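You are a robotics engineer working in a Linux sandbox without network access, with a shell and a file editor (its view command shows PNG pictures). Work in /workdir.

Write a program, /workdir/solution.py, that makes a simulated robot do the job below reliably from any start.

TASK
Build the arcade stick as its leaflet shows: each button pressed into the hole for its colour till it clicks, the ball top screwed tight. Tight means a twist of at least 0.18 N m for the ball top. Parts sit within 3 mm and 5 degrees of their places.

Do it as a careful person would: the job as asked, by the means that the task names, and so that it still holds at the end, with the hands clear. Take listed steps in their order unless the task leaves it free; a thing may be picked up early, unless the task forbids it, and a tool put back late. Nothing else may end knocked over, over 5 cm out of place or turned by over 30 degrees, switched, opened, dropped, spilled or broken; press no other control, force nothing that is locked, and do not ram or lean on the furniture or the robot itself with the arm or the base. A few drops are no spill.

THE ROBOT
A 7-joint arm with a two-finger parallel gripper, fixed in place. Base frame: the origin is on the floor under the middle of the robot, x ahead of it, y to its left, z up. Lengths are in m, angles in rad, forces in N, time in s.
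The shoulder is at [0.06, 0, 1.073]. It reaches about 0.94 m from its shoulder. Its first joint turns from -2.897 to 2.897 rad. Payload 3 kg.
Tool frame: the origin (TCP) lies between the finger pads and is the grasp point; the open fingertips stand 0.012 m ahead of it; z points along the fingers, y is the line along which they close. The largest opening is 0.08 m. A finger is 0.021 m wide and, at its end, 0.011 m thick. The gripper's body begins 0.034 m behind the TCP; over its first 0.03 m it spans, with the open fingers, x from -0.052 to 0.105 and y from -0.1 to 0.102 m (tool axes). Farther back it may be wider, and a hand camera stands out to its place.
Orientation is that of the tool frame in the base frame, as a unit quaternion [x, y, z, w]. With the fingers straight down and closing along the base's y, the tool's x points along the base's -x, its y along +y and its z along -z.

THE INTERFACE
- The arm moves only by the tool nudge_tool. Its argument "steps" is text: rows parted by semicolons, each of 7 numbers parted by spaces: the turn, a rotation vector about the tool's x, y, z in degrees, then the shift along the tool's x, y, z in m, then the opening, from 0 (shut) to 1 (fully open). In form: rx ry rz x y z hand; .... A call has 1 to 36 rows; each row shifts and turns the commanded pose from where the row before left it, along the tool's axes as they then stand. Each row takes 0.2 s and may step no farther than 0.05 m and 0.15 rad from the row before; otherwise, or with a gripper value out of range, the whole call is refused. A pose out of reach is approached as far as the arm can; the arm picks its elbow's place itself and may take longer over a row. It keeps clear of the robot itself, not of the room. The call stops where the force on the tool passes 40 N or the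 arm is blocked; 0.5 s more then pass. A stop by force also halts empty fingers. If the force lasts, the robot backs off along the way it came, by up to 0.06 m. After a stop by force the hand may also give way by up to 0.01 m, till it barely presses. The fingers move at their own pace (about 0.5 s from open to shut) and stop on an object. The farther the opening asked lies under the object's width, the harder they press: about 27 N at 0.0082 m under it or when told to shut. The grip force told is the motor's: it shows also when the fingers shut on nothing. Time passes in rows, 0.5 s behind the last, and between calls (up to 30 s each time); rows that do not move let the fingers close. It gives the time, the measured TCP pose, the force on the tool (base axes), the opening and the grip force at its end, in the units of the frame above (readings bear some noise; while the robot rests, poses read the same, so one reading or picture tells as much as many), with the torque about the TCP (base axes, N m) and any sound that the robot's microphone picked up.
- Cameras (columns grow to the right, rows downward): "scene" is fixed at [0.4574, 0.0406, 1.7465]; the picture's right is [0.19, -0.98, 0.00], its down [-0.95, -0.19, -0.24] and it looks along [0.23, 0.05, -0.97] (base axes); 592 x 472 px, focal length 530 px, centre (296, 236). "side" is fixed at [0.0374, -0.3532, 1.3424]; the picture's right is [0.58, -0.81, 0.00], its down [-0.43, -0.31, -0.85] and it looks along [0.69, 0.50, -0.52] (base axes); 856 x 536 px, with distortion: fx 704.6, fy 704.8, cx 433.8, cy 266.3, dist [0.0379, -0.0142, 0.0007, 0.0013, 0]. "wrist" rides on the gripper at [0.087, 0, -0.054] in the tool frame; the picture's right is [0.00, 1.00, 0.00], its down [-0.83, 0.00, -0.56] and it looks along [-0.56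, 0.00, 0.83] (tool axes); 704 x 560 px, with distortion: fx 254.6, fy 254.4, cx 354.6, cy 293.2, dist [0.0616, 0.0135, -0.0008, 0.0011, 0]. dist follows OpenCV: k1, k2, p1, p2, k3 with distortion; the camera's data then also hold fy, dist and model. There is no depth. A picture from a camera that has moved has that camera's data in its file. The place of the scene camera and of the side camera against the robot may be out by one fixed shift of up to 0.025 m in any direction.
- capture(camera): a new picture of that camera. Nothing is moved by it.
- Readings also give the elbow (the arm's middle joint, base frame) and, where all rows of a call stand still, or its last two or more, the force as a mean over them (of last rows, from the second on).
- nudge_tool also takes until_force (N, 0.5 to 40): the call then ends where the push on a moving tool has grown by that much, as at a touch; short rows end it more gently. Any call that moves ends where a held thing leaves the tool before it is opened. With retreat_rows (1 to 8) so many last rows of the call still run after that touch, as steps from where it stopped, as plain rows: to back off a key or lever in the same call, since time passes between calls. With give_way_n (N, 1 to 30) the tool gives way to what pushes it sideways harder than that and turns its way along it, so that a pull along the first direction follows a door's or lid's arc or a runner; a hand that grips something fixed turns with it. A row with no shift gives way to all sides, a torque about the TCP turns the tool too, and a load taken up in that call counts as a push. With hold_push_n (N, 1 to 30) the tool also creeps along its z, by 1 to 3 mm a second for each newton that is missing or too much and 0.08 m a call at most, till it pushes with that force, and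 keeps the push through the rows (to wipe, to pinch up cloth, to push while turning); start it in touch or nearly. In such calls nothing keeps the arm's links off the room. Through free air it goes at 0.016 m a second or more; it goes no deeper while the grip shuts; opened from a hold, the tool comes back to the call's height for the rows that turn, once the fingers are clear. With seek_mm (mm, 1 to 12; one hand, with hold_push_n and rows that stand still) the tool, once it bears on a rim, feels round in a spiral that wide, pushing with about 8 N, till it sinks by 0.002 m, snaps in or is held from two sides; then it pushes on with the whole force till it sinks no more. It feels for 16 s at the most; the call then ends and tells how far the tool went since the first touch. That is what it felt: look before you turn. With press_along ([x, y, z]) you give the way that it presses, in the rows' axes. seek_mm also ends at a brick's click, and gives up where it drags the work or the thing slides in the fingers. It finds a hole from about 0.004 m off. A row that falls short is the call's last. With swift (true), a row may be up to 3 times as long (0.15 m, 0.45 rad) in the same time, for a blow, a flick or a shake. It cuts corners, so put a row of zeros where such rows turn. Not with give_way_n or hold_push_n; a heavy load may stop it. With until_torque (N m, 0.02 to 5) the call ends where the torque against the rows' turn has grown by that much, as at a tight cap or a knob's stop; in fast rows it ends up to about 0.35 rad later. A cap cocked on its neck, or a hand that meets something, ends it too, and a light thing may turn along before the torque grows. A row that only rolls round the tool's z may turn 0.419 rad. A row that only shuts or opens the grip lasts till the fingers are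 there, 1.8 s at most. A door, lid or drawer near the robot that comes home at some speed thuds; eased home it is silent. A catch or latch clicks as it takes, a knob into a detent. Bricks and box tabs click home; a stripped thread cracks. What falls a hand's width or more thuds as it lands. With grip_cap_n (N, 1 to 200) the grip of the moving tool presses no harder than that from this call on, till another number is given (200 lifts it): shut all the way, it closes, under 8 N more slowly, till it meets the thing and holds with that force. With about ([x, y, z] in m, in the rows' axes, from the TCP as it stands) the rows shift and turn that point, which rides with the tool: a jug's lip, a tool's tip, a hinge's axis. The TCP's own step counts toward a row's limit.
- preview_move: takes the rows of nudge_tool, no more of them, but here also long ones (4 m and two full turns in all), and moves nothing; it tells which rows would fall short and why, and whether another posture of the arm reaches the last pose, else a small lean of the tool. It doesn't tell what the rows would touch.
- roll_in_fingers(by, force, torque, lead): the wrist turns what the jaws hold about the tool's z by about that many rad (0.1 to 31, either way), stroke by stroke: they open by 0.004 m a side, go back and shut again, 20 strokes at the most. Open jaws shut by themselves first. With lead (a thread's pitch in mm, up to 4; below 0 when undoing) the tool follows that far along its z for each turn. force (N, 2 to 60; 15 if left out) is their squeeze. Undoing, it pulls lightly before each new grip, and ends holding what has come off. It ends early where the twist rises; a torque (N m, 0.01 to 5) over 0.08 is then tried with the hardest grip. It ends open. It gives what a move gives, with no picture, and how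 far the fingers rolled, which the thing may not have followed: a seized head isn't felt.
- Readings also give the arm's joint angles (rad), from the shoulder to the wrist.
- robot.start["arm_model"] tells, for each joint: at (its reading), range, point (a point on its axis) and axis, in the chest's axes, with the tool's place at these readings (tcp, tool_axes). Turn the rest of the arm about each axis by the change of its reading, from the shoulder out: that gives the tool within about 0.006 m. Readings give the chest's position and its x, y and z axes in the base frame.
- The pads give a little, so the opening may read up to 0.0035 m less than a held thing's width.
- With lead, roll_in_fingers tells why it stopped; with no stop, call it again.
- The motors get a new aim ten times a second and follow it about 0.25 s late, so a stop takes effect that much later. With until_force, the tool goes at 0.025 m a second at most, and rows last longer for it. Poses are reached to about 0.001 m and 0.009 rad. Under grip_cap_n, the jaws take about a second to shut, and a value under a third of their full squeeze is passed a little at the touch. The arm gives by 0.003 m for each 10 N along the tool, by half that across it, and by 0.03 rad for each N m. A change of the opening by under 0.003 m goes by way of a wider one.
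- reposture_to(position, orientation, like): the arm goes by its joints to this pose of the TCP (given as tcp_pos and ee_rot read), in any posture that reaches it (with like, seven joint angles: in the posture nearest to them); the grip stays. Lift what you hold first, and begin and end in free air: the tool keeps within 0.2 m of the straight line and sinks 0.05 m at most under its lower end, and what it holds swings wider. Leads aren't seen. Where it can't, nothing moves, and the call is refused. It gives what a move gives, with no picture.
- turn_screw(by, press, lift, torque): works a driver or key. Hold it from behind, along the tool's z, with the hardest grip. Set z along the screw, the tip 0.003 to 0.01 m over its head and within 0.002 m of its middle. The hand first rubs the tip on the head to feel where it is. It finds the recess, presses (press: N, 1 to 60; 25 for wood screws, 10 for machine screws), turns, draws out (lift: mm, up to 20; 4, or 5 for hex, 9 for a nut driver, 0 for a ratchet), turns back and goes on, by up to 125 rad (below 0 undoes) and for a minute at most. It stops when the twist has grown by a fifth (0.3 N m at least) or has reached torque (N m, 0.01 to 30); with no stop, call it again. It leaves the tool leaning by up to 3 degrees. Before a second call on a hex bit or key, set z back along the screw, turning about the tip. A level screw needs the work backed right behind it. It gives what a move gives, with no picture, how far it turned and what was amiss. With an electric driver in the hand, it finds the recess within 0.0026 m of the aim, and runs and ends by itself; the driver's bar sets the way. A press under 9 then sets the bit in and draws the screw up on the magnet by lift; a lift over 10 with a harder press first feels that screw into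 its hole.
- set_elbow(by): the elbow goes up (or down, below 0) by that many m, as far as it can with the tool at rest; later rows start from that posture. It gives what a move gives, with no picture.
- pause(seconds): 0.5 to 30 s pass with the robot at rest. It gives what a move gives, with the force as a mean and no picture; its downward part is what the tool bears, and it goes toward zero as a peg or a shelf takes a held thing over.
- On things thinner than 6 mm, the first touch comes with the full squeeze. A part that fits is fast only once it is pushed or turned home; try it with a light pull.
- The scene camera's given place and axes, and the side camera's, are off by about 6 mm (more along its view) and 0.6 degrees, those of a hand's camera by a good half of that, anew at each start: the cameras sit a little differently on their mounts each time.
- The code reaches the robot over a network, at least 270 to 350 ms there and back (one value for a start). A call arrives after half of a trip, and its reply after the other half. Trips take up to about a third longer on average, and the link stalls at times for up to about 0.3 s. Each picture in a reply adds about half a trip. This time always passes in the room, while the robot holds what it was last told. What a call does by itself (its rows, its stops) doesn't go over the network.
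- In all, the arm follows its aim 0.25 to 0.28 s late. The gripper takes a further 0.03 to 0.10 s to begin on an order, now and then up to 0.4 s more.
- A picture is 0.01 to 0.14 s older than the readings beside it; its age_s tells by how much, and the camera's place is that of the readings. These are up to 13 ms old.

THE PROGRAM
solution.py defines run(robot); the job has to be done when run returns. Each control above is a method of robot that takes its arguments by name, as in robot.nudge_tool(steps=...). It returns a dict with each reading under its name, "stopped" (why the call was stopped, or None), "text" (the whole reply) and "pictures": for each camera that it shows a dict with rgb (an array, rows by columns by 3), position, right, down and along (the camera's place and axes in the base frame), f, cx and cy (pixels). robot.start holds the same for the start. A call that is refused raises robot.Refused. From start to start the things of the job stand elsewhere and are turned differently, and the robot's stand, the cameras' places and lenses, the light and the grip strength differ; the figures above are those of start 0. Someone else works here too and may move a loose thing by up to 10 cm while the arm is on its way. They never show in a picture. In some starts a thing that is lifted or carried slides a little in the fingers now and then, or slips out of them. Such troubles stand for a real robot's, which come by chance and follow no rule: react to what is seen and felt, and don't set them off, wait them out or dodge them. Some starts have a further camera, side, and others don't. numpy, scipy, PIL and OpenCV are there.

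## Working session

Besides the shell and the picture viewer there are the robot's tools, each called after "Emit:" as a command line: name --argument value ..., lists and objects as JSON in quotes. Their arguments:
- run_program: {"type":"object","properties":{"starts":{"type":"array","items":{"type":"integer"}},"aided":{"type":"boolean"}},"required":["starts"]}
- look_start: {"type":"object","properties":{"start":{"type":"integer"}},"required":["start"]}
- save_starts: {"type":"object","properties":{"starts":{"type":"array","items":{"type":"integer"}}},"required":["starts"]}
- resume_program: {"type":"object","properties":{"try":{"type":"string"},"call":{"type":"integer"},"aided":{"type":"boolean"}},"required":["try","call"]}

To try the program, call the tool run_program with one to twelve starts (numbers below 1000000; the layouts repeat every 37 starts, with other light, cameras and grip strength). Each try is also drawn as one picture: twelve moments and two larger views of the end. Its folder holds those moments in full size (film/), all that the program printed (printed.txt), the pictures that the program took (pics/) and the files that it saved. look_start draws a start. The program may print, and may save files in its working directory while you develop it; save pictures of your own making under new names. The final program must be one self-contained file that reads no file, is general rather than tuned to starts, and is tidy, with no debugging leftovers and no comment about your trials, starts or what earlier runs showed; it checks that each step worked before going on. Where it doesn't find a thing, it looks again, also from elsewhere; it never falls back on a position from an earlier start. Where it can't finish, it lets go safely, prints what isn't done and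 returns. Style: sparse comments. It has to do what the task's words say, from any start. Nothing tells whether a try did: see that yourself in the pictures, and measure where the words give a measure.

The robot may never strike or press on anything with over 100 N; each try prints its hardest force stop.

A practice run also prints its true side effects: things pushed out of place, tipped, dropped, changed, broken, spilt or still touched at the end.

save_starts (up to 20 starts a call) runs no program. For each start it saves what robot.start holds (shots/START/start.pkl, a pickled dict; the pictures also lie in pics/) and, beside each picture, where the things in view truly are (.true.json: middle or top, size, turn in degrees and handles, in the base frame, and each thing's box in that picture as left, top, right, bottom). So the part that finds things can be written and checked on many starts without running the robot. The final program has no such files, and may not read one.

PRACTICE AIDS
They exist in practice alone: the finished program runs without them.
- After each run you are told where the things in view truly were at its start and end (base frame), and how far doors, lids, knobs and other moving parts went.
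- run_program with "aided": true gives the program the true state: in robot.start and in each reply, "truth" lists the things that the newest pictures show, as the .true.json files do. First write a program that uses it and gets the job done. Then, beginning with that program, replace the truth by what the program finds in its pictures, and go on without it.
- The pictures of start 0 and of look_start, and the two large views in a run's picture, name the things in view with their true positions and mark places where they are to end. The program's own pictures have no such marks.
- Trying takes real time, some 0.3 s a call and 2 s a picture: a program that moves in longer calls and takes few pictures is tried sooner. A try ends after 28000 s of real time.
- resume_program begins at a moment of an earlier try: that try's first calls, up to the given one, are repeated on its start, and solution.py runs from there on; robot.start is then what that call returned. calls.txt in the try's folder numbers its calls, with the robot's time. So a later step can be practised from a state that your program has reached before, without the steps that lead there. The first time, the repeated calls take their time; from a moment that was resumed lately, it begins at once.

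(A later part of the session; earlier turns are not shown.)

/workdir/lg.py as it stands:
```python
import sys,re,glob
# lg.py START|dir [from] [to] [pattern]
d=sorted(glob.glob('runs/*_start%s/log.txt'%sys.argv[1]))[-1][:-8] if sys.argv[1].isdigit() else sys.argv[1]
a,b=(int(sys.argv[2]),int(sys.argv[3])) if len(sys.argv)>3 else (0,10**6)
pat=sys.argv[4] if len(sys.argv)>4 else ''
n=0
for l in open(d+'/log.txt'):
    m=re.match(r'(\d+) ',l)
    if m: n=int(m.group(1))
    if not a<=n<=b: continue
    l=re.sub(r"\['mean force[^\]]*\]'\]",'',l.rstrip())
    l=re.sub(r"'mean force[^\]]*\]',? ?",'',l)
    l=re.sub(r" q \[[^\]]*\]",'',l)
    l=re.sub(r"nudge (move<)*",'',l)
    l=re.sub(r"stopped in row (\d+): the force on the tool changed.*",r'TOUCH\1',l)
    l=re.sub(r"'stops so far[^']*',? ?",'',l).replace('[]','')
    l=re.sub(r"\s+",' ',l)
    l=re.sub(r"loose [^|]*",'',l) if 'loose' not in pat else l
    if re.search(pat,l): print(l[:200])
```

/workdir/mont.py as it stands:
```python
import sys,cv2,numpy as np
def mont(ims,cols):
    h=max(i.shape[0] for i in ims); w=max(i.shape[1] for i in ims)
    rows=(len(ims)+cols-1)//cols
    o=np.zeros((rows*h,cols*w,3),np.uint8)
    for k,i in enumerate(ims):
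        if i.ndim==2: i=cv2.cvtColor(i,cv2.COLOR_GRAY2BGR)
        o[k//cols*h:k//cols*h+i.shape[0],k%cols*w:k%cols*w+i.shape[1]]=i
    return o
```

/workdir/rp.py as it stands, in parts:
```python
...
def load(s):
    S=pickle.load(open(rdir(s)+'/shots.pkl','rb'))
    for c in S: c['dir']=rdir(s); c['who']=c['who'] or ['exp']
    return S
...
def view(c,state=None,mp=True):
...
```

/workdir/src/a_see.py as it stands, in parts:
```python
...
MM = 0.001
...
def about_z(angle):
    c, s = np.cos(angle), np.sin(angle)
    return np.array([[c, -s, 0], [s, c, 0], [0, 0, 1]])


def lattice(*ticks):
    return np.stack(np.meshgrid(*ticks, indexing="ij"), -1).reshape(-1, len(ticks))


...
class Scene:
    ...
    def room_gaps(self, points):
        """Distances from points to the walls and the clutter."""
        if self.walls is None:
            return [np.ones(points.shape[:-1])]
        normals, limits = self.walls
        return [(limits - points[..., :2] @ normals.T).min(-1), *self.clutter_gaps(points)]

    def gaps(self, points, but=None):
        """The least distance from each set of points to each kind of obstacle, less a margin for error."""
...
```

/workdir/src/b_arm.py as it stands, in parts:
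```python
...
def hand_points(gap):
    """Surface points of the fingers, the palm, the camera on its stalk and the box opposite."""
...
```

View /workdir/v/a.png

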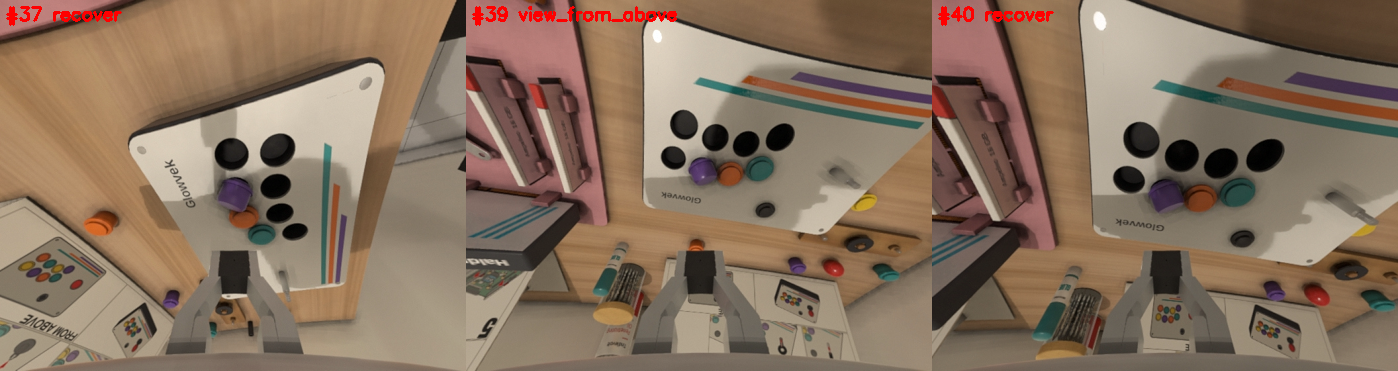

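```bash
cd /workdir && python lg.py 230 240 252 | cut -c1-190; echo; python lg.py 230 258 272 | cut -c1-190;  echo; python lg.py 230 284 312 'plan|feel|near|SETB|pick' | cut -c1-190
```

```text
240 close_in t1008 rows 36 [465.9 544.4 878.8] F [-0.2, -0.5, 0.8] Mz 0.01 w25.0 
241 close_in t1010 rows 6 [457.5 593.7 880.9] F [0.0, -0.5, -0.7] Mz 0.01 w25.0 
242 LOOK #58 ['close_in', 'pick'] cpu302
 case False [445.6 155.3 793.8] [-0.4 0.3] | near sleeve [453. 587.8 747.2] err[-1. -0.2 0.2] tilt90
 plan [449.9 582.2 758.6] spin 185 pitch 35 legs 4 gaps [ 1 99 99 99 1 36 99 99 99 0]
243 close_in t1015 rows 5 [451.7 584.2 880. ] F [-0.2, -0.2, 0.6] Mz -0.03 w25.0 
244 LOOK #59 ['close_in', 'pick'] cpu305
 case False [445.6 155.3 793.8] [-0.4 0.3] | near sleeve [453.4 587.8 747.2] err[-0.6 -0.2 0.2] tilt90
 plan [456.8 593.4 758.5] spin 183 pitch 50 legs 4 gaps [ 2 99 99 99 1 28 99 99 99 2]
245 close_in t1019 rows 5 [457.7 593.3 880.3] F [0.1, 0.0, -0.1] Mz -0.04 w25.0 
246 LOOK #60 ['close_in', 'pick'] cpu306
 case False [445.6 155.3 793.8] [-0.4 0.3] | near sleeve [453.4 587.9 747.2] err[-0.6 -0.1 0.2] tilt90
 plan [456.6 593.6 758.5] spin 184 pitch 50 legs 4 gaps [ 4 99 99 99 1 30 99 99 99 3]
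247 feel<close_in t1030 rows 36 [457.8 595.2 814.9] F [0.4, -0.8, 0.7] Mz 0.03 w25.0 
248 feel<close_in t1034 rows 15 [456.6 594.2 788.6] F [0.1, -0.2, -0.1] Mz 0.0 w25.0 
249 LOOK #61 ['close_in', 'pick'] cpu308
 case False [445.6 155.3 793.8] [-0.4 0.3] | near sleeve [453.2 587.6 747.2] err[-0.8 -0.4 0.2] tilt90
 plan [456.5 593.2 758.5] spin 183 pitch 50 legs 4 gaps [ 2 99 99 99 1 28 99 99 99 2]
250 feel<close_in t1041 rows 23 [458.4 593.4 764.6] F [0.2, 1.6, 0.0] Mz 0.03 w25.0 ["TOUCH19
!!!! SETBACK the fingers met something
251 rise<recover t1044 rows 10 [457.7 593.4 880.5] F [-0.1, -0.5, 0.1] Mz 0.0 w25.0 
252 LOOK #62 ['recover', 'fit'] cpu310
 case False [445.6 155.3 793.8] [-0.4 0.3] | near sleeve [453.1 587.7 747.2] err[-0.9 -0.3 0.2] tilt90
 plan [ 560.9 201.7 1040.2] spin 0 pitch 0 legs 4 gaps [99 99 99 99 99 99 99 99 99 99]

258 travel t1067 rows 7 [367.4 123.2 931.9] F [0.8, -0.5, -0.9] Mz 0.03 w25.0 
259 LOOK #64 ['view_from_above', 'is_in_place'] cpu315
 case True [445.2 155.2 793.8] [-0.8 0.2] 
 plan [366.8 122.6 930.2] spin 60 pitch 30 legs 4 gaps [99 99 99 99 99 99 99 99 82 99]
260 travel t1073 rows 14 [366.2 121.7 930.1] F [-0.3, 0.4, -0.3] Mz 0.01 w25.0 
261 LOOK #65 ['view_from_above', 'is_in_place'] cpu317
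 case True [445.6 155.5 793.8] [-0.4 0.5] 
 plan [397.2 174.9 930.2] spin 174 pitch 30 legs 4 gaps [99 99 99 99 99 99 99 99 91 99]
262 travel t1081 rows 23 [396.7 173.5 931.3] F [-0.1, 0.1, 0.2] Mz 0.03 w25.0 
263 LOOK #66 ['view_from_above', 'is_in_place'] cpu319
 case True [445.3 155.5 793.8] [-0.7 0.5] 
 NOPLAN [456.4 593.3 758.6] 144
 NOPLAN [456.4 593.3 758.6] 144
 plan [456.4 593.3 758.7] spin 183 pitch 45 legs 4 gaps [ 0 99 99 99 1 33 99 99 99 3]
264 close_in t1088 rows 17 [458.3 594. 881.2] F [0.2, -0.6, -0.2] Mz 0.01 w21.0 
265 LOOK #67 ['close_in', 'pick'] cpu321
 case False [445.3 155.5 793.8] [-0.7 0.5] | near sleeve [453.1 587.7 747.2] err[-0.9 -0.3 0.2] tilt90
 plan [456.4 593.3 758.5] spin 183 pitch 50 legs 4 gaps [ 3 99 99 99 1 29 99 99 99 2]
266 close_in t1092 rows 3 [457.6 593.5 881.2] F [-0.5, -0.1, -0.4] Mz -0.03 w25.0 
267 LOOK #68 ['close_in', 'pick'] cpu323
 case False [445.3 155.5 793.8] [-0.7 0.5] | near sleeve [453.4 587.8 747.2] err[-0.6 -0.2 0.2] tilt90
 plan [456.7 593.4 758.5] spin 183 pitch 50 legs 4 gaps [ 3 99 99 99 1 29 99 99 99 3]
268 feel<close_in t1103 rows 36 [457.8 594.7 815.2] F [-1.0, 0.1, -0.8] Mz -0.01 w25.0 
269 feel<close_in t1107 rows 16 [456.8 594.5 788.1] F [1.4, -0.2, 0.5] Mz 0.0 w25.0 
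270 LOOK #69 ['close_in', 'pick'] cpu325
 case False [445.3 155.5 793.8] [-0.7 0.5] | near sleeve [453. 587.6 747.2] err[-1. -0.4 0.2] tilt90
 plan [456.4 593.1 758.5] spin 182 pitch 50 legs 4 gaps [ 2 99 99 99 1 28 99 99 99 1]
271 feel<close_in t1114 rows 23 [457.6 593.9 764.6] F [-0.6, -0.7, 1.4] Mz -0.05 w25.0 ["TOUCH19
!!!! SETBACK the fingers met something
272 rise<recover t1118 rows 10 [458.3 592.4 879.7] F [-0.1, -0.1, -0.6] Mz 0.0 w25.0 

 plan [449.9 582.5 758.6] spin 184 pitch 35 legs 4 gaps [ 0 99 99 99 1 36 99 99 99 0]
286 LOOK #75 ['close_in', 'pick'] cpu337
 case False [445.1 155.5 793.8] [-0.9 0.5] | near sleeve [453.1 588.1 747.2] err[-0.9 0.1 0.2] tilt90
 plan [449.9 582.5 758.6] spin 184 pitch 35 legs 4 gaps [ 0 99 99 99 1 36 99 99 99 0]
287 feel<close_in t1171 rows 36 [451.2 585.6 815.8] F [-0.1, 0.9, -0.1] Mz -0.01 w25.0 
288 feel<close_in t1175 rows 14 [450.5 582.4 789.2] F [0.3, 0.0, 0.0] Mz -0.03 w25.0 
289 LOOK #76 ['close_in', 'pick'] cpu339
 case False [445.1 155.5 793.8] [-0.9 0.5] | near sleeve [452.7 587.7 747.2] err[-1.3 -0.3 0.2] tilt90
 plan [456.1 593.3 758.5] spin 183 pitch 50 legs 4 gaps [ 3 99 99 99 1 29 99 99 99 2]
291 LOOK #77 ['close_in', 'pick'] cpu341
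 case False [445.1 155.5 793.8] [-0.9 0.5] | near sleeve [452.7 587.7 747.2] err[-1.3 -0.3 0.2] tilt90
 plan [456.1 593.3 758.5] spin 183 pitch 50 legs 4 gaps [ 3 99 99 99 1 29 99 99 99 2]
292 feel<close_in t1192 rows 36 [457. 595.7 814.7] F [-0.7, -1.7, 0.4] Mz 0.02 w25.0 
293 feel<close_in t1195 rows 15 [455.8 593.1 788.5] F [0.4, -0.6, -0.8] Mz 0.0 w25.0 
294 LOOK #78 ['close_in', 'pick'] cpu343
 case False [445.1 155.5 793.8] [-0.9 0.5] | near sleeve [453.1 587.8 747.2] err[-0.9 -0.2 0.2] tilt90
 plan [456.3 593.4 758.5] spin 184 pitch 50 legs 4 gaps [ 3 99 99 99 1 29 99 99 99 3]
295 feel<close_in t1203 rows 24 [457.6 593.4 764.9] F [-0.6, 0.3, 1.1] Mz -0.06 w25.0 ["TOUCH21
!!!! SETBACK the fingers met something
 case False [445.1 155.5 793.8] [-0.9 0.5] | near sleeve [453.1 587.8 747.2] err[-0.9 -0.2 0.2] tilt90
 plan [ 560.7 202.1 1040.2] spin 0 pitch 0 legs 4 gaps [99 99 99 99 99 99 99 99 99 99]
 plan [445.1 155.5 980.2] spin 0 pitch 0 legs 4 gaps [99 99 99 99 99 99 99 99 99 99]
 plan [366.6 122.7 930.2] spin -0 pitch 0 legs 4 gaps [99 99 99 99 99 99 99 99 85 99]
 plan [366.9 122.6 930.2] spin 60 pitch 30 legs 4 gaps [99 99 99 99 99 99 99 99 82 99]
 plan [367.4 122.8 930.2] spin 180 pitch 30 legs 6 gaps [99 99 99 99 99 99 99 99 82 99]
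 plan [453.1 587.8 757.1] spin 19 pitch -15 legs 6 gaps [ 5 99 99 99 1 15 99 99 99 26]
311 LOOK #84 ['close_in', 'pick'] cpu355
 case False [445.2 155.3 793.8] [-0.8 0.3] | near sleeve [453.5 588.1 747.2] err[-0.5 0.1 0.2] tilt90
 plan [453.5 588.1 757.1] spin 19 pitch -15 legs 4 gaps [ 5 99 99 99 1 15 99 99 99 26]
312 feel<close_in t1268 rows 36 [453.8 588. 816.6] F [0.7, 0.1, -1.0] Mz 0.0 w31.7 
```

```bash
cd /workdir && python lg.py 238 140 200 'plan|feel|near|SETB|pick|case' | cut -c1-190; grep -c "left the tool" runs/*/log.txt | grep -v ":0"
```

```text
140 feel<insert t575 rows 23 [384.1 319.7 810.7] F [0.3, 0.6, 1.0] Mz 0.01 w31.1 
 plan [383.3 319.9 818. ] spin 23 pitch 0 legs 4 gaps [99 99 99 99 64 99 8 10 95 99]
144 feel<press_home t586 rows 35 [382.6 319.3 814.2] F [-0.6, 0.0, 0.3] Mz -0.01 w0.0 ['heard: snap', "TOUCH25
 plan [662.4 619.5 767.8] spin -113 pitch 20 roll -20 legs 4 gaps [ 3 99 99 2 1 12 99 99 99 14]
148 LOOK #43 ['close_in', 'pick'] cpu212
 case False [389.2 211.7 794. ] [ 0.2 -0.3] | near purple [660.2 623. 753.4] err[ 0.2 -0. 0.4] tilt0
 plan [662.1 618.4 767.8] spin -113 pitch 20 roll -20 legs 4 gaps [ 4 99 99 1 1 12 99 99 99 13]
149 feel<close_in t626 rows 36 [644.6 612.8 848.8] F [0.7, -0.1, -1.3] Mz -0.06 w41.5 
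150 feel<close_in t633 rows 30 [662.9 619. 796.6] F [-0.4, 0.7, 0.2] Mz -0.03 w41.5 
151 LOOK #44 ['close_in', 'pick'] cpu224
 case False [389.2 211.7 794. ] [ 0.2 -0.3] | near purple [660.2 623. 753.4] err[ 0.2 -0. 0.4] tilt0
 plan [662.1 618.4 767.8] spin -113 pitch 20 roll -20 legs 4 gaps [ 4 99 99 1 1 12 99 99 99 14]
152 feel<close_in t652 rows 30 [661.8 618. 772.6] F [-1.0, 0.5, 0.3] Mz 0.02 w41.5 ["TOUCH27
!!!! SETBACK the fingers met something
 case False [389.2 211.7 794. ] [ 0.2 -0.3] | near purple [660.1 623.1 753.4] err[0.1 0.1 0.4] tilt0
 plan [ 514.3 292.2 1040.4] spin 0 pitch 0 legs 4 gaps [99 99 99 99 99 99 99 99 99 99]
 plan [389.2 211.7 980.4] spin 0 pitch 0 legs 4 gaps [99 99 99 99 99 99 99 99 99 99]
158 LOOK #46 ['view_from_above', 'look_at_case'] cpu240
 case True [389.2 211.4 794. ] [ 0.2 -0.6] 
 plan [421.7 204. 930.4] spin 0 pitch 0 legs 4 gaps [99 99 99 99 99 99 99 99 99 99]
 case True [389. 211.4 794. ] [ 0. -0.6] 
 plan [421.6 204. 930.4] spin 60 pitch 30 legs 4 gaps [99 99 99 99 99 99 99 99 99 99]
 case True [389.1 211.4 794. ] [ 0.1 -0.6] 
 plan [421.6 203.9 930.4] spin 180 pitch 30 legs 4 gaps [99 99 99 99 99 99 99 99 99 99]
 case True [389.2 211. 794. ] [ 0.2 -1. ] 
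 plan [662. 618.4 767.8] spin -113 pitch 20 roll -20 legs 4 gaps [ 4 99 99 1 1 12 99 99 99 14]
167 LOOK #50 ['close_in', 'pick'] cpu257
 case False [389.2 211. 794. ] [ 0.2 -1. ] | near purple [660.4 623.1 753.4] err[0.4 0.1 0.4] tilt0
 plan [662.3 618.5 767.8] spin -113 pitch 20 roll -20 legs 4 gaps [ 4 99 99 1 1 12 99 99 99 13]
168 feel<close_in t730 rows 36 [648. 613. 844.1] F [-1.5, 0.0, -0.4] Mz 0.02 w41.5 
169 feel<close_in t736 rows 27 [662.4 618.6 796.8] F [0.4, -0.5, -0.4] Mz 0.04 w41.5 
170 LOOK #51 ['close_in', 'pick'] cpu269
 case False [389.2 211. 794. ] [ 0.2 -1. ] | near purple [660.4 623.1 753.4] err[0.4 0.1 0.4] tilt0
 plan [662.3 618.5 767.8] spin -113 pitch 20 roll -20 legs 4 gaps [ 4 99 99 1 1 12 99 99 99 13]
171 feel<close_in t755 rows 30 [662.2 619.3 769.7] F [0.5, -0.2, -0.1] Mz -0.02 w41.5 ["TOUCH29
172 pick<pick_upright<bring t756 rows 2 [662.3 619.4 770.2] F [0.2, 0.4, -0.1] Mz 0.02 w27.3 
173 pick<pick_upright<bring t758 rows 2 [662.2 619.4 770.1] F [0.1, -0.5, 0.3] Mz 0.0 w42.1 
!!!! SETBACK the fingers missed the part
 case False [389.2 211. 794. ] [ 0.2 -1. ] | near purple [664.9 625.3 753.4] err[-0.1 -0.7 0.4] tilt0
 plan [ 514.8 291.5 1040.4] spin 0 pitch 0 legs 4 gaps [99 99 99 99 99 99 99 99 99 99]
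 plan [389.2 211. 980.4] spin -0 pitch 0 legs 4 gaps [99 99 99 99 99 99 99 99 99 99]
179 LOOK #53 ['view_from_above', 'look_at_case'] cpu284
 case True [389.2 211.3 794. ] [ 0.2 -0.7] 
 plan [421.7 203.9 930.4] spin 0 pitch 0 legs 4 gaps [99 99 99 99 99 99 99 99 99 99]
 case True [389.1 211.5 794. ] [ 0.1 -0.5] 
 plan [421.6 204.1 930.4] spin 60 pitch 30 legs 4 gaps [99 99 99 99 99 99 99 99 99 99]
 case True [389. 211.5 794. ] [ 0. -0.5] 
 plan [421.5 204. 930.4] spin 180 pitch 30 legs 4 gaps [99 99 99 99 99 99 99 99 99 99]
 case True [389.2 211.1 794. ] [ 0.2 -0.9] 
 plan [580.1 540.5 940.4] spin -0 pitch 0 legs 6 gaps [58 99 99 99 99 99 99 99 99 99]
 case False [389.2 211.1 794. ] [ 0.2 -0.9] 
 plan [666.2 620.5 767.3] spin 59 pitch -15 roll 20 legs 4 gaps [30 99 99 1 1 2 99 99 99 20]
 plan [666.2 620.5 767.3] spin 59 pitch -15 roll 20 legs 4 gaps [30 99 99 1 1 2 99 99 99 20]
190 LOOK #58 ['close_in', 'pick'] cpu326
 case False [389.2 211.1 794. ] [ 0.2 -0.9] | near purple [664.9 625.3 753.4] err[-0.1 -0.7 0.4] tilt0
 plan [666.2 620.5 767.3] spin 60 pitch -15 roll 20 legs 4 gaps [30 99 99 1 1 2 99 99 99 20]
191 feel<close_in t862 rows 36 [649.7 616.7 843.4] F [-1.0, -0.2, 0.4] Mz 0.02 w42.1 
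192 feel<close_in t869 rows 27 [666.5 620.7 797.9] F [-0.7, 0.7, 1.0] Mz 0.0 w42.1 
193 LOOK #59 ['close_in', 'pick'] cpu335
 case False [389.2 211.1 794. ] [ 0.2 -0.9] | near purple [664.9 625.3 753.4] err[-0.1 -0.7 0.4] tilt0
 plan [666.2 620.5 767.3] spin 59 pitch -15 roll 20 legs 4 gaps [30 99 99 1 1 2 99 99 99 20]
194 feel<close_in t885 rows 32 [666.9 619.7 767.9] F [0.1, -0.1, 0.0] Mz 0.0 w42.1 
195 pick<pick_upright<bring t886 rows 2 [667.1 619.7 768.6] F [0.2, -0.5, 1.7] Mz -0.01 w27.5 
196 pick t888 rows 6 [668.5 619. 880.4] F [0.2, -0.1, 0.0] Mz 0.01 w27.5 
 plan [348.3 472.3 770.2] spin 91 pitch 50 legs 4 gaps [83 99 99 99 12 19 99 34 99 99]
198 LOOK #60 ['set_down', 'pick_upright'] cpu348 held purple err[-1.7 2.7 0.8] tilt63
 case True [389.9 211.1 794. ] [ 0.9 -0.9] 
 plan [348.3 472.3 770.2] spin 91 pitch 50 legs 4 gaps [83 99 99 99 12 18 99 34 99 99]
199 feel<set_down t910 rows 36 [349.9 471.9 816.1] F [0.9, 1.3, 0.3] Mz 0.0 w27.2 
200 feel<set_down t916 rows 22 [348.9 472.3 776. ] F [0.2, -0.2, 0.7] Mz -0.02 w27.1 
runs/013_start41/log.txt:1
runs/025_start10/log.txt:2
runs/031_start205/log.txt:1
runs/032_start3/log.txt:1
runs/033_start32/log.txt:1
```

```bash
cd /workdir && cat rp.py | head -30; python rp.py 238 42,43,44; python - <<'EOF'
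import pickle,numpy as np
S=pickle.load(open('runs/033_start238/shots.pkl','rb'))
for a in S[43]['truth']:
    if not a['name'].startswith('arcade b'): print(a['name'],a['centre'],a.get('size'),a.get('turn'),a.get('tilt'))
S=pickle.load(open('runs/033_start230/shots.pkl','rb'))
last=None
for i,s in enumerate(S):
    for a in s['truth']:
        if a['name'].startswith('shaft s') and (a['centre'],a['tilt'])!=last: last=(a['centre'],a['tilt']); print(i,s['n'],s['who'],last)
EOF
```

```text
"""replay helper: rp.load(start or dir) -> shots; rp.view(shot) -> (scene, view)"""
import sys,glob,pickle,os
from mont import *
ns={}
for p in ('a_see','b_arm'): exec(compile(open(f'/workdir/src/{p}.py').read(),p,'exec'),ns)
globals().update({k:v for k,v in ns.items() if not k.startswith('__')})
np.set_printoptions(suppress=True,precision=1,linewidth=200)
def rdir(s): return os.path.dirname(sorted(glob.glob(f'/workdir/runs/*_start{s}/shots.pkl'))[-1]) if str(s).isdigit() else s
def load(s):
    S=pickle.load(open(rdir(s)+'/shots.pkl','rb'))
    for c in S: c['dir']=rdir(s); c['who']=c['who'] or ['exp']
    return S
def rgb(c): return cv2.imdecode(c['pic']['rgb'],1)
def view(c,state=None,mp=True):
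    sc=Scene()
    for k,v in (state or c['state']).items(): setattr(sc,k,v)
    if 'placed' in (state or c['state']): sc.done=len(sc.placed)
    if '013_start41' in c['dir'] and sc.case is not None: sc.case=sc.case+[0,0,.0014,0]; sc.desk=sc.case[2]-CASE_HEIGHT
    if mp and os.path.exists(c['dir']+'/map.pkl') and c['who'][0] not in ('find_case','calibrate','survey'):
        m=pickle.load(open(c['dir']+'/map.pkl','rb'))
        for k in ('to_mat','to_tall','to_sheet','past_sheet_edge','off_desk','walls'): setattr(sc,k,m.get(k,-m['to_sheet']))
        sc.grid=Grid(m['corner']+.72,sc.desk,.72,4*MM)
    pic=dict(c['pic']); pic['rgb']=rgb(c)
    return sc,sc.prepare(View(pic,c['p'],c['R'],c['w']))
def held(c):
    if not c['held']: return None
    k,ce,ax=c['held']; return Part(k,c['p']+c['R']@ce,c['R']@ax)
def draw(im,v,pts,col=(0,255,0),s=1,off=(0,0)):
    h=cv2.convexHull(np.round(((v.project(pts)+.5-off)*s-.5)*8).astype(np.int32)); cv2.polylines(im,[h],True,col,1,cv2.LINE_AA,3)
if __name__=='__main__':
arcade stick case [0.389, 0.212, 0.786] [0.286, 0.196, 0.092] None 0
shaft sleeve [0.456, 0.58, 0.754] [0.014, 0.014, 0.028] None 0
dust washer [0.627, 0.435, 0.763] [0.04, 0.04, 0.002] None 0
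small start button [0.321, 0.185, 0.789] [0.027, 0.027, 0.026] None 0
ball top [0.495, 0.652, 0.756] [0.035, 0.035, 0.033] None 0
peg stand [0.627, 0.44, 0.753] [0.2, 0.055, 0.027] None 0
alarm clock [0.877, 0.614, 0.816] [0.099, 0.055, 0.154] None 4
leaflet [0.783, 0.37, 0.873] [0.42, 0.193, 0.265] None 0
0 2 ['find_case', 'build'] ([0.465, 0.61, 0.754], 0)
20 54 ['drag', 'work_for_grasp'] ([0.454, 0.588, 0.747], 90)
86 319 ['set_down', 'pick_upright'] ([0.348, 0.342, 0.87], 85)
87 325 ['set_down', 'pick_upright'] ([0.348, 0.344, 0.747], 90)
90 335 ['set_down', 'pick_upright'] ([0.35, 0.347, 0.872], 166)
91 341 ['set_down', 'pick_upright'] ([0.355, 0.351, 0.754], 180)
94 351 ['line_up', 'insert'] ([0.37, 0.12, 0.867], 180)
95 353 ['line_up', 'insert'] ([0.367, 0.123, 0.855], 179)
96 360 ['view_from_above', 'is_in_place'] ([0.367, 0.122, 0.808], 180)
101 381 ['view_from_above', 'is_in_place'] ([0.367, 0.123, 0.808], 180)
106 396 ['start_thread', 'bring'] ([0.367, 0.122, 0.808], 180)
107 405 ['view_from_above', 'is_in_place'] ([0.365, 0.123, 0.808], 180)
```

View /workdir/v/a.png

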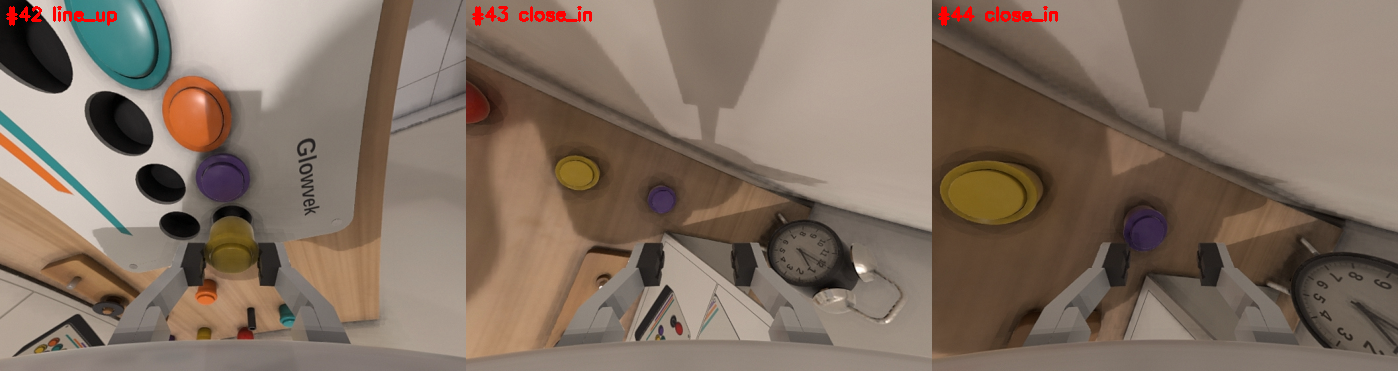

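```bash
cd /workdir && python lg.py 230 32 62 | grep -v NOPLAN | cut -c1-190
```

```text
32 travel t128 rows 15 [608.5 519.5 960.5] F [-0.2, 0.5, -0.1] Mz 0.01 w80.1 
33 LOOK #15 ['view_from_above', 'tour'] cpu65
 case False [445.7 155.7 793.8] [-0.3 0.7] 
 plan [425.5 373.5 766.7] spin -1 pitch 0 legs 4 gaps [99 99 99 99 13 8 99 12 99 26]
34 close_in t141 rows 11 [423.9 374.9 878.7] F [0.0, -0.6, -0.7] Mz 0.0 w38.1 
35 LOOK #16 ['close_in', 'pick'] cpu75
 case False [445.7 155.7 793.8] [-0.3 0.7] | near start [425.5 373.5 753.2] err[ 0.5 -0.5 0.2] tilt0
 plan [425.5 373.5 766.7] spin -1 pitch 0 legs 4 gaps [99 99 99 99 13 8 99 12 99 26]
36 feel<close_in t155 rows 36 [427.3 373.5 814.9] F [-0.6, -0.3, 0.0] Mz 0.02 w38.1 
37 feel<close_in t158 rows 12 [425.3 373.1 796.2] F [0.1, 0.4, 0.5] Mz 0.01 w38.1 
38 LOOK #17 ['close_in', 'pick'] cpu80
 case False [445.7 155.7 793.8] [-0.3 0.7] 
 plan [379.9 529.9 940.2] spin -2 pitch 0 legs 4 gaps [28 99 99 99 99 99 99 99 99 99]
39 travel t173 rows 12 [379.1 530.9 940.8] F [-1.4, 0.7, 1.1] Mz 0.02 w38.1 
40 LOOK #18 ['view_from_above', 'work_for_grasp'] cpu92
 case False [445.7 155.7 793.8] [-0.3 0.7] 
 plan [ 560.7 202. 1040.2] spin 0 pitch 0 legs 4 gaps [99 99 99 99 99 99 99 99 99 99]
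41 travel t189 rows 16 [ 562.4 201.8 1038.6] F [-0.4, 1.5, 1.0] Mz 0.01 w38.1 
42 repos regroup<work_for_grasp<close_in t192 rows 1 [ 562.5 202.3 1038.4] F [0.1, -0.9, 0.5] Mz 0.0 w38.1
 plan [ 560.7 202. 1040.2] spin 0 pitch 0 legs 4 gaps [99 99 99 99 99 99 99 99 99 99]
43 travel t202 rows 4 [ 561. 201.6 1039.7] F [-0.2, -0.3, -0.2] Mz -0.03 w38.1 
44 repos regroup<work_for_grasp<close_in t204 rows 1 [ 561. 201.6 1039.7] F [-0.1, -0.2, -2.0] Mz -0.01 w38.1
 plan [ 560.7 202. 1040.2] spin 0 pitch 0 legs 4 gaps [99 99 99 99 99 99 99 99 99 99]
45 travel t214 rows 4 [ 560.2 201.9 1040.6] F [0.1, 1.0, 0.6] Mz 0.01 w38.1 
46 repos regroup<work_for_grasp<close_in t216 rows 1 [ 560.2 201.9 1040.6] F [0.2, 0.4, -0.7] Mz -0.02 w38.1
 plan [464.8 614.7 766.7] spin 33 pitch -30 legs 4 gaps [ 4 99 99 99 9 99 99 99 99 3]
 plan [464.8 617.8 784.9] spin 33 pitch -30 legs 4 gaps [ 1 99 99 99 28 19 99 99 99 7]
47 drag t230 rows 18 [464.1 618.7 879. ] F [-0.3, 0.4, -0.6] Mz -0.01 w0.0 
48 LOOK #19 ['drag', 'work_for_grasp'] cpu129
 case False [445.7 155.7 793.8] [-0.3 0.7] | near sleeve [464.5 610.5 754.2] err[-0.5 0.5 0.2] tilt0
49 feel<drag t241 rows 36 [466.9 617.7 815.5] F [0.5, 0.0, -0.4] Mz 0.03 w0.0 
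50 feel<drag t245 rows 15 [463.7 616.1 787.2] F [0.3, 0.1, -0.3] Mz 0.03 w0.0 
51 feel<drag t249 rows 26 [465. 619.2 783.4] F [0.1, -0.6, -0.3] Mz 0.02 w0.0 ["TOUCH16
52 drag<work_for_grasp t258 rows 36 [444.7 572. 772.8] F [0.4, 0.1, 0.7] Mz -0.01 w0.0 
53 rise<drag t260 rows 10 [444.7 571.7 880.4] F [-0.3, 0.4, -0.6] Mz 0.01 w0.0 
54 LOOK #20 ['drag', 'work_for_grasp'] cpu132
 case False [445.7 155.7 793.8] [-0.3 0.7] | near sleeve [453.2 588.5 747.2] err[-0.8 0.5 0.2] tilt90
 plan [416.6 310. 940.2] spin 0 pitch 0 legs 4 gaps [99 99 99 99 99 99 99 99 99 99]
55 travel t270 rows 13 [416.5 310.7 940. ] F [0.3, 0.4, 0.7] Mz 0.02 w0.0 
56 LOOK #21 ['view_from_above', 'find'] cpu137
 case True [445.7 155.6 793.8] [-0.3 0.6] | near start [416.6 310. 753.2] err[-1.4 -0. 0.2] tilt0
 plan [416.6 310. 766.7] spin 57 pitch 0 legs 4 gaps [99 99 99 99 13 49 99 11 87 32]
57 close_in t278 rows 11 [414.9 310.1 880.7] F [-0.6, 0.7, -0.5] Mz -0.02 w38.1 
58 LOOK #22 ['close_in', 'pick'] cpu142
 case True [445.4 155.5 793.8] [-0.6 0.5] | near start [417.3 309.2 753.2] err[-0.7 -0.8 0.2] tilt0
 plan [417.3 309.2 766.7] spin 56 pitch 0 legs 4 gaps [99 99 99 99 13 49 99 10 87 33]
59 feel<close_in t290 rows 36 [418.2 308.6 816.4] F [-0.8, -0.3, 0.8] Mz 0.01 w38.1 
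60 feel<close_in t293 rows 12 [416.9 308.6 796.3] F [-0.4, 0.5, 0.3] Mz 0.01 w38.1 
61 LOOK #23 ['close_in', 'pick'] cpu145
 case False [445.4 155.5 793.8] [-0.6 0.5] | near start [417.2 308.9 753.2] err[-0.8 -1.1 0.2] tilt0
 plan [417.2 308.9 766.7] spin 56 pitch 0 legs 4 gaps [99 99 99 99 13 49 99 10 86 33]
62 feel<close_in t303 rows 23 [418. 308.8 766.7] F [-0.2, 0.3, 0.3] Mz 0.03 w38.1 
```

```bash
cd /workdir && python lg.py 230 25 56 'loose' | cut -c1-200;  python rp.py 230 15,17,18,19 ; sed -n 31,60p rp.py
```

```text
 case False [445.7 155.6 793.8] [-0.3 0.6] loose ba99 te98 pu97? ye97 or96 ye95 or95 te94 wa94 pu94 st92 st70? ba70? | near orange [406.7 512.9 753.2] err[-0.3 0.9 0.2] tilt0
 case False [445.7 155.6 793.8] [-0.3 0.6] loose ba99 st97 ye96 te96 or95 pu94 wa94 pu97 st79 te98 or96 ye95 ba70?
 case True [445.7 155.7 793.8] [-0.3 0.7] loose ba99 or96 st97 ye96 ye95 te98 pu97 or95 te96 wa94 pu94 st79 ba70?
 case False [445.7 155.7 793.8] [-0.3 0.7] loose te99 pu97 ye96 wa94 pu92 ba99 or96 st97 ye95 te98 or95 st79 ba70?
 case False [445.7 155.7 793.8] [-0.3 0.7] loose ba99 or95 te98 or95 st97 ye95 pu92 wa94 te99 pu97 ye96 st79 ba70? | near start [425.5 373.5 753.2] err[ 0.5 -0.5 0.2] tilt0
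 case False [445.7 155.7 793.8] [-0.3 0.7] loose ba99 or95 st90? te98 or95 ye95 pu92 wa94 te99 pu97 ye96 st79 ba70?
 case False [445.7 155.7 793.8] [-0.3 0.7] loose ba99 te98 pu96 ye96 ye96 or93 te99 or95 wa94 pu97 st90? st79 ba70?
 case False [445.7 155.7 793.8] [-0.3 0.7] loose sl98? ye91 pu90 ba99 te98 ye96 or93 te99 or95 wa94 pu97 st90? ba70? | near sleeve [464.5 610.5 754.2] err[-0.5 0.5 0.2] tilt0
 case False [445.7 155.7 793.8] [-0.3 0.7] loose sl96L? ye94 ye96 pu90 ba99 te98 or93 te99 or95 wa94 pu97 st90? ba70? | near sleeve [453.2 588.5 747.2] err[-0.8 0.5 0.2] tilt90
 case True [445.7 155.6 793.8] [-0.3 0.6] loose ba99 or93 or95 te98 ye96 pu90 ye94 st90 wa94 sl96L te99 pu97 ba70? | near start [416.6 310. 753.2] err[-1.4 -0. 0.2] tilt0
    S=load(sys.argv[1]); idx=[int(i) for i in sys.argv[2].split(',')]
    x0,y0,x1,y1=map(int,sys.argv[3].split(',')) if len(sys.argv)>3 else (0,0,704,560)
    cols=int(sys.argv[4]) if len(sys.argv)>4 else 3
    W=min(1400//cols,900); ims=[]
    for i in idx:
        im=cv2.resize(rgb(S[i])[y0:y1,x0:x1,::-1],None,fx=W/(x1-x0),fy=W/(x1-x0),interpolation=cv2.INTER_CUBIC)
        cv2.putText(im,'#%d %s'%(i,S[i]['who'][0]),(5,20),0,.6,(0,0,255),2); ims.append(im)
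    cv2.imwrite('v/a.png',mont(ims,cols))
```

View /workdir/v/a.png

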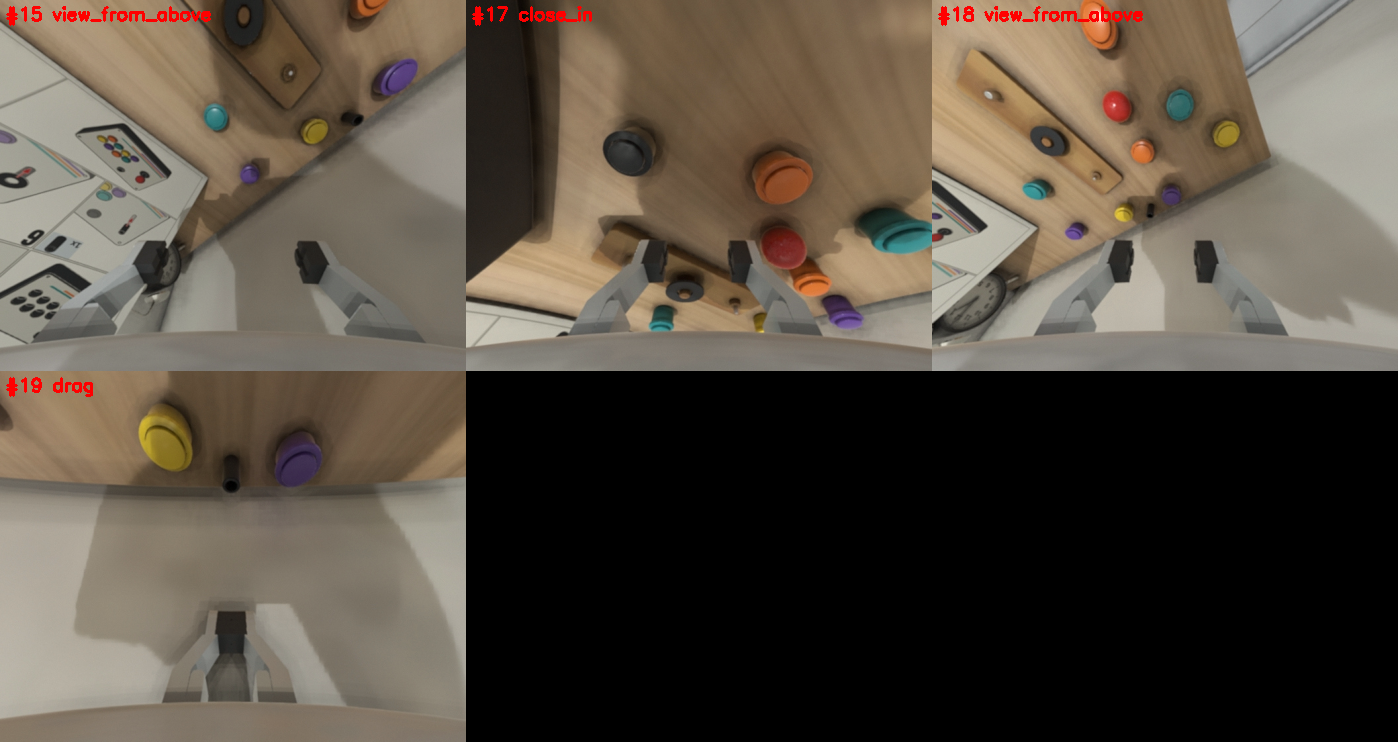

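```bash
cd /workdir && cat > d14.py <<'EOF'
from rp import *
S=load(230); c=S[61]; sc,v=view(c)
print('stand',sc.stand, [(a['name'],a['centre'],a.get('turn_deg',a.get('yaw'))) for a in c['truth'] if a['name'].startswith(('peg','dust'))], list(c['truth'][0].keys()))
p=np.array([458.4,593.4,764.6])*MM; R=c['R']
faces={'side':lattice([-33,33],np.linspace(-102,102,52),np.linspace(-38,-100,16)),'box':lattice([-53,-40],np.linspace(-24,24,13),np.linspace(-47,-85,11)),'cam':lattice(np.linspace(72,105,8),np.linspace(-16,16,8),np.linspace(-49,-78,8))}
sc.loose=[]
for k,f in faces.items(): print(k, sc.gaps((p+f*MM@R.T)[None])[0]*1000, (p+f*MM@R.T)[:,2].min())
print('sparse',sc.gaps((p+hand_points(.025)@R.T)[None])[0]*1000)
EOF
python d14.py
```

```text
stand [0.5 0.4 0.8 1.7] [('dust washer', [0.505, 0.431, 0.763], -83.0), ('peg stand', [0.504, 0.436, 0.753], -83.0)] ['name', 'centre', 'size', 'yaw', 'tilt', 'foot_top_z']
side [  4.4 465.7 462.9 161.6  22.3 998.5 243.8 173.4 353.9   0.7] 0.763535214738404
box [ 89.8 502.8 515.7 237.2  12.9 998.5 274.1 229.5 372.   16.1] 0.7541878772778899
cam [ 14.4 587.9 582.4 250.  110.  998.5 363.4 302.8 457.2 115.3] 0.8512107334546974
sparse [  4.4 465.7 462.9 156.5   7.5 998.5 243.8 173.4 353.9   5. ]
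```

```bash
cd /workdir && cat > d14.py <<'EOF'
from rp import *
S=load(238); c=S[43]; sc,v=view(c)
T={a['name']:a for a in c['truth']}; L=T['leaflet']; print(L, sc.walls)
g=sc.grid; P=g.points
x0,x1,y0,y1=.5,.95,.3,.75; n=900
xs,ys=np.meshgrid(np.linspace(x1,x0,n),np.linspace(y1,y0,n),indexing='ij')
im=np.full((n,n,3),255,np.uint8)
for h,col in ((.0,(220,220,220)),(.06,(180,220,180)),(.13,(120,180,120)),(.25,(60,120,60))):
    pts=np.stack([xs,ys,xs*0+sc.desk+h],-1); G=sc.room_gaps(pts)
    im[G[3]<=0]=col
    if h==0: im[G[0]<=0]=(200,200,255); tall=G[2]<=0
im[tall]=(255,180,180)
px=lambda p:(int((y1-p[1])/(y1-y0)*n),int((x1-p[0])/(x1-x0)*n))
for a in c['truth']:
    R=about_z(np.radians(a['yaw'])); cs=np.array([[1,1,0],[1,-1,0],[-1,-1,0],[-1,1,0]])*np.array(a['size'])/2@R.T+a['centre']
    cv2.polylines(im,[np.array([px(p) for p in cs])],True,(0,0,255),1)
cv2.imwrite('v/a.png',im)
EOF
python d14.py
```

```text
{'name': 'leaflet', 'centre': [0.783, 0.37, 0.873], 'size': [0.42, 0.193, 0.265], 'yaw': -89.0, 'tilt': 0, 'foot_top_z': [0.74, 1.005]} (array([[ 1., -0.],
       [ 0.,  1.],
       [-0., -1.]]), array([1. , 0.7, 0.5]))
```

View /workdir/v/a.png

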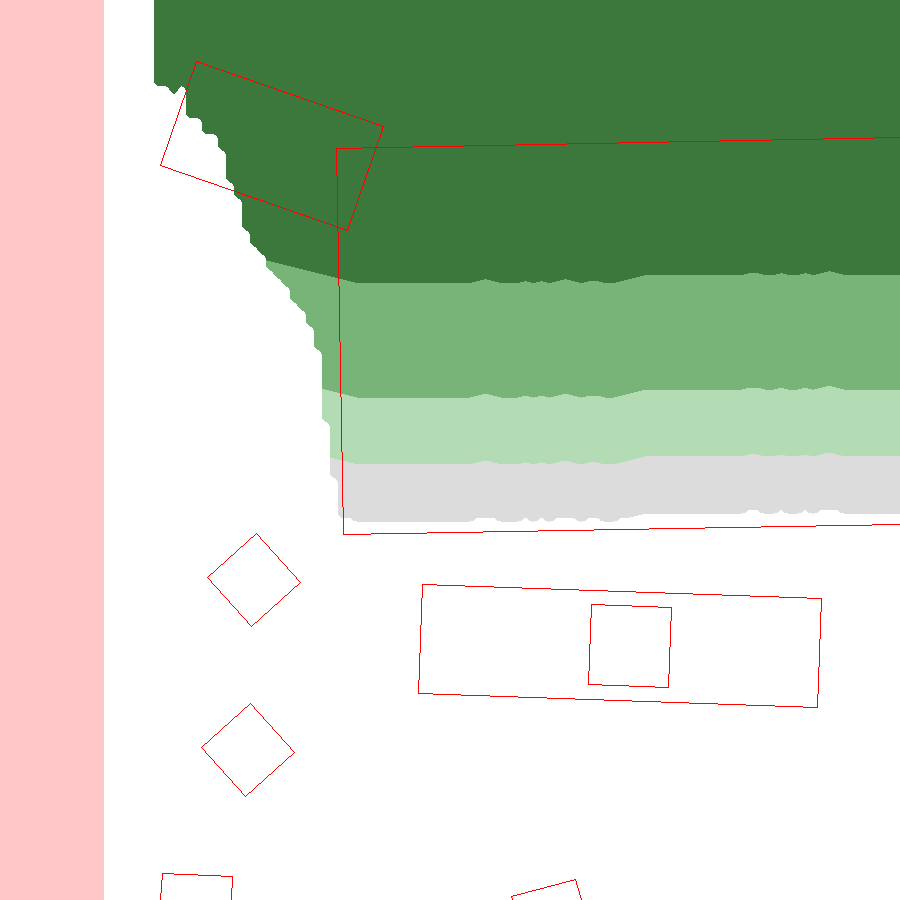

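```bash
cd /workdir && cat fr.py
```

```text
from fy import *
b=mk(10); sc=b.scene; arm=b.arm
BR=arm.bearing(max((p.centre for p in sc.loose),key=lambda c:distance(c,arm.shoulder)))
for r in (.75,.8,.83,.85,.87,.88,.89,.90):
    put(b,b.hub()); g=b.polar(BR,r,0.013)
    p=Part('teal',g[:3]); p.confirmed=True; sc.loose=[p]
    t=time.time(); res=b.plan_grasp([p])
    if res:
        rt=res[3]; put(b,rt[-2]); put(b,rt[-1]); print(r,'spin %.0f pitch %.0f q4 %.2f'%(np.degrees(rt[-1][3]-arm.bearing(g)),np.degrees(rt[-1][4]),arm.joints[3]),'%.1fs'%(time.time()-t))
    else: print(r,None,'%.1fs'%(time.time()-t), b.scene.gaps(g[None,None,:3])*1000)
```

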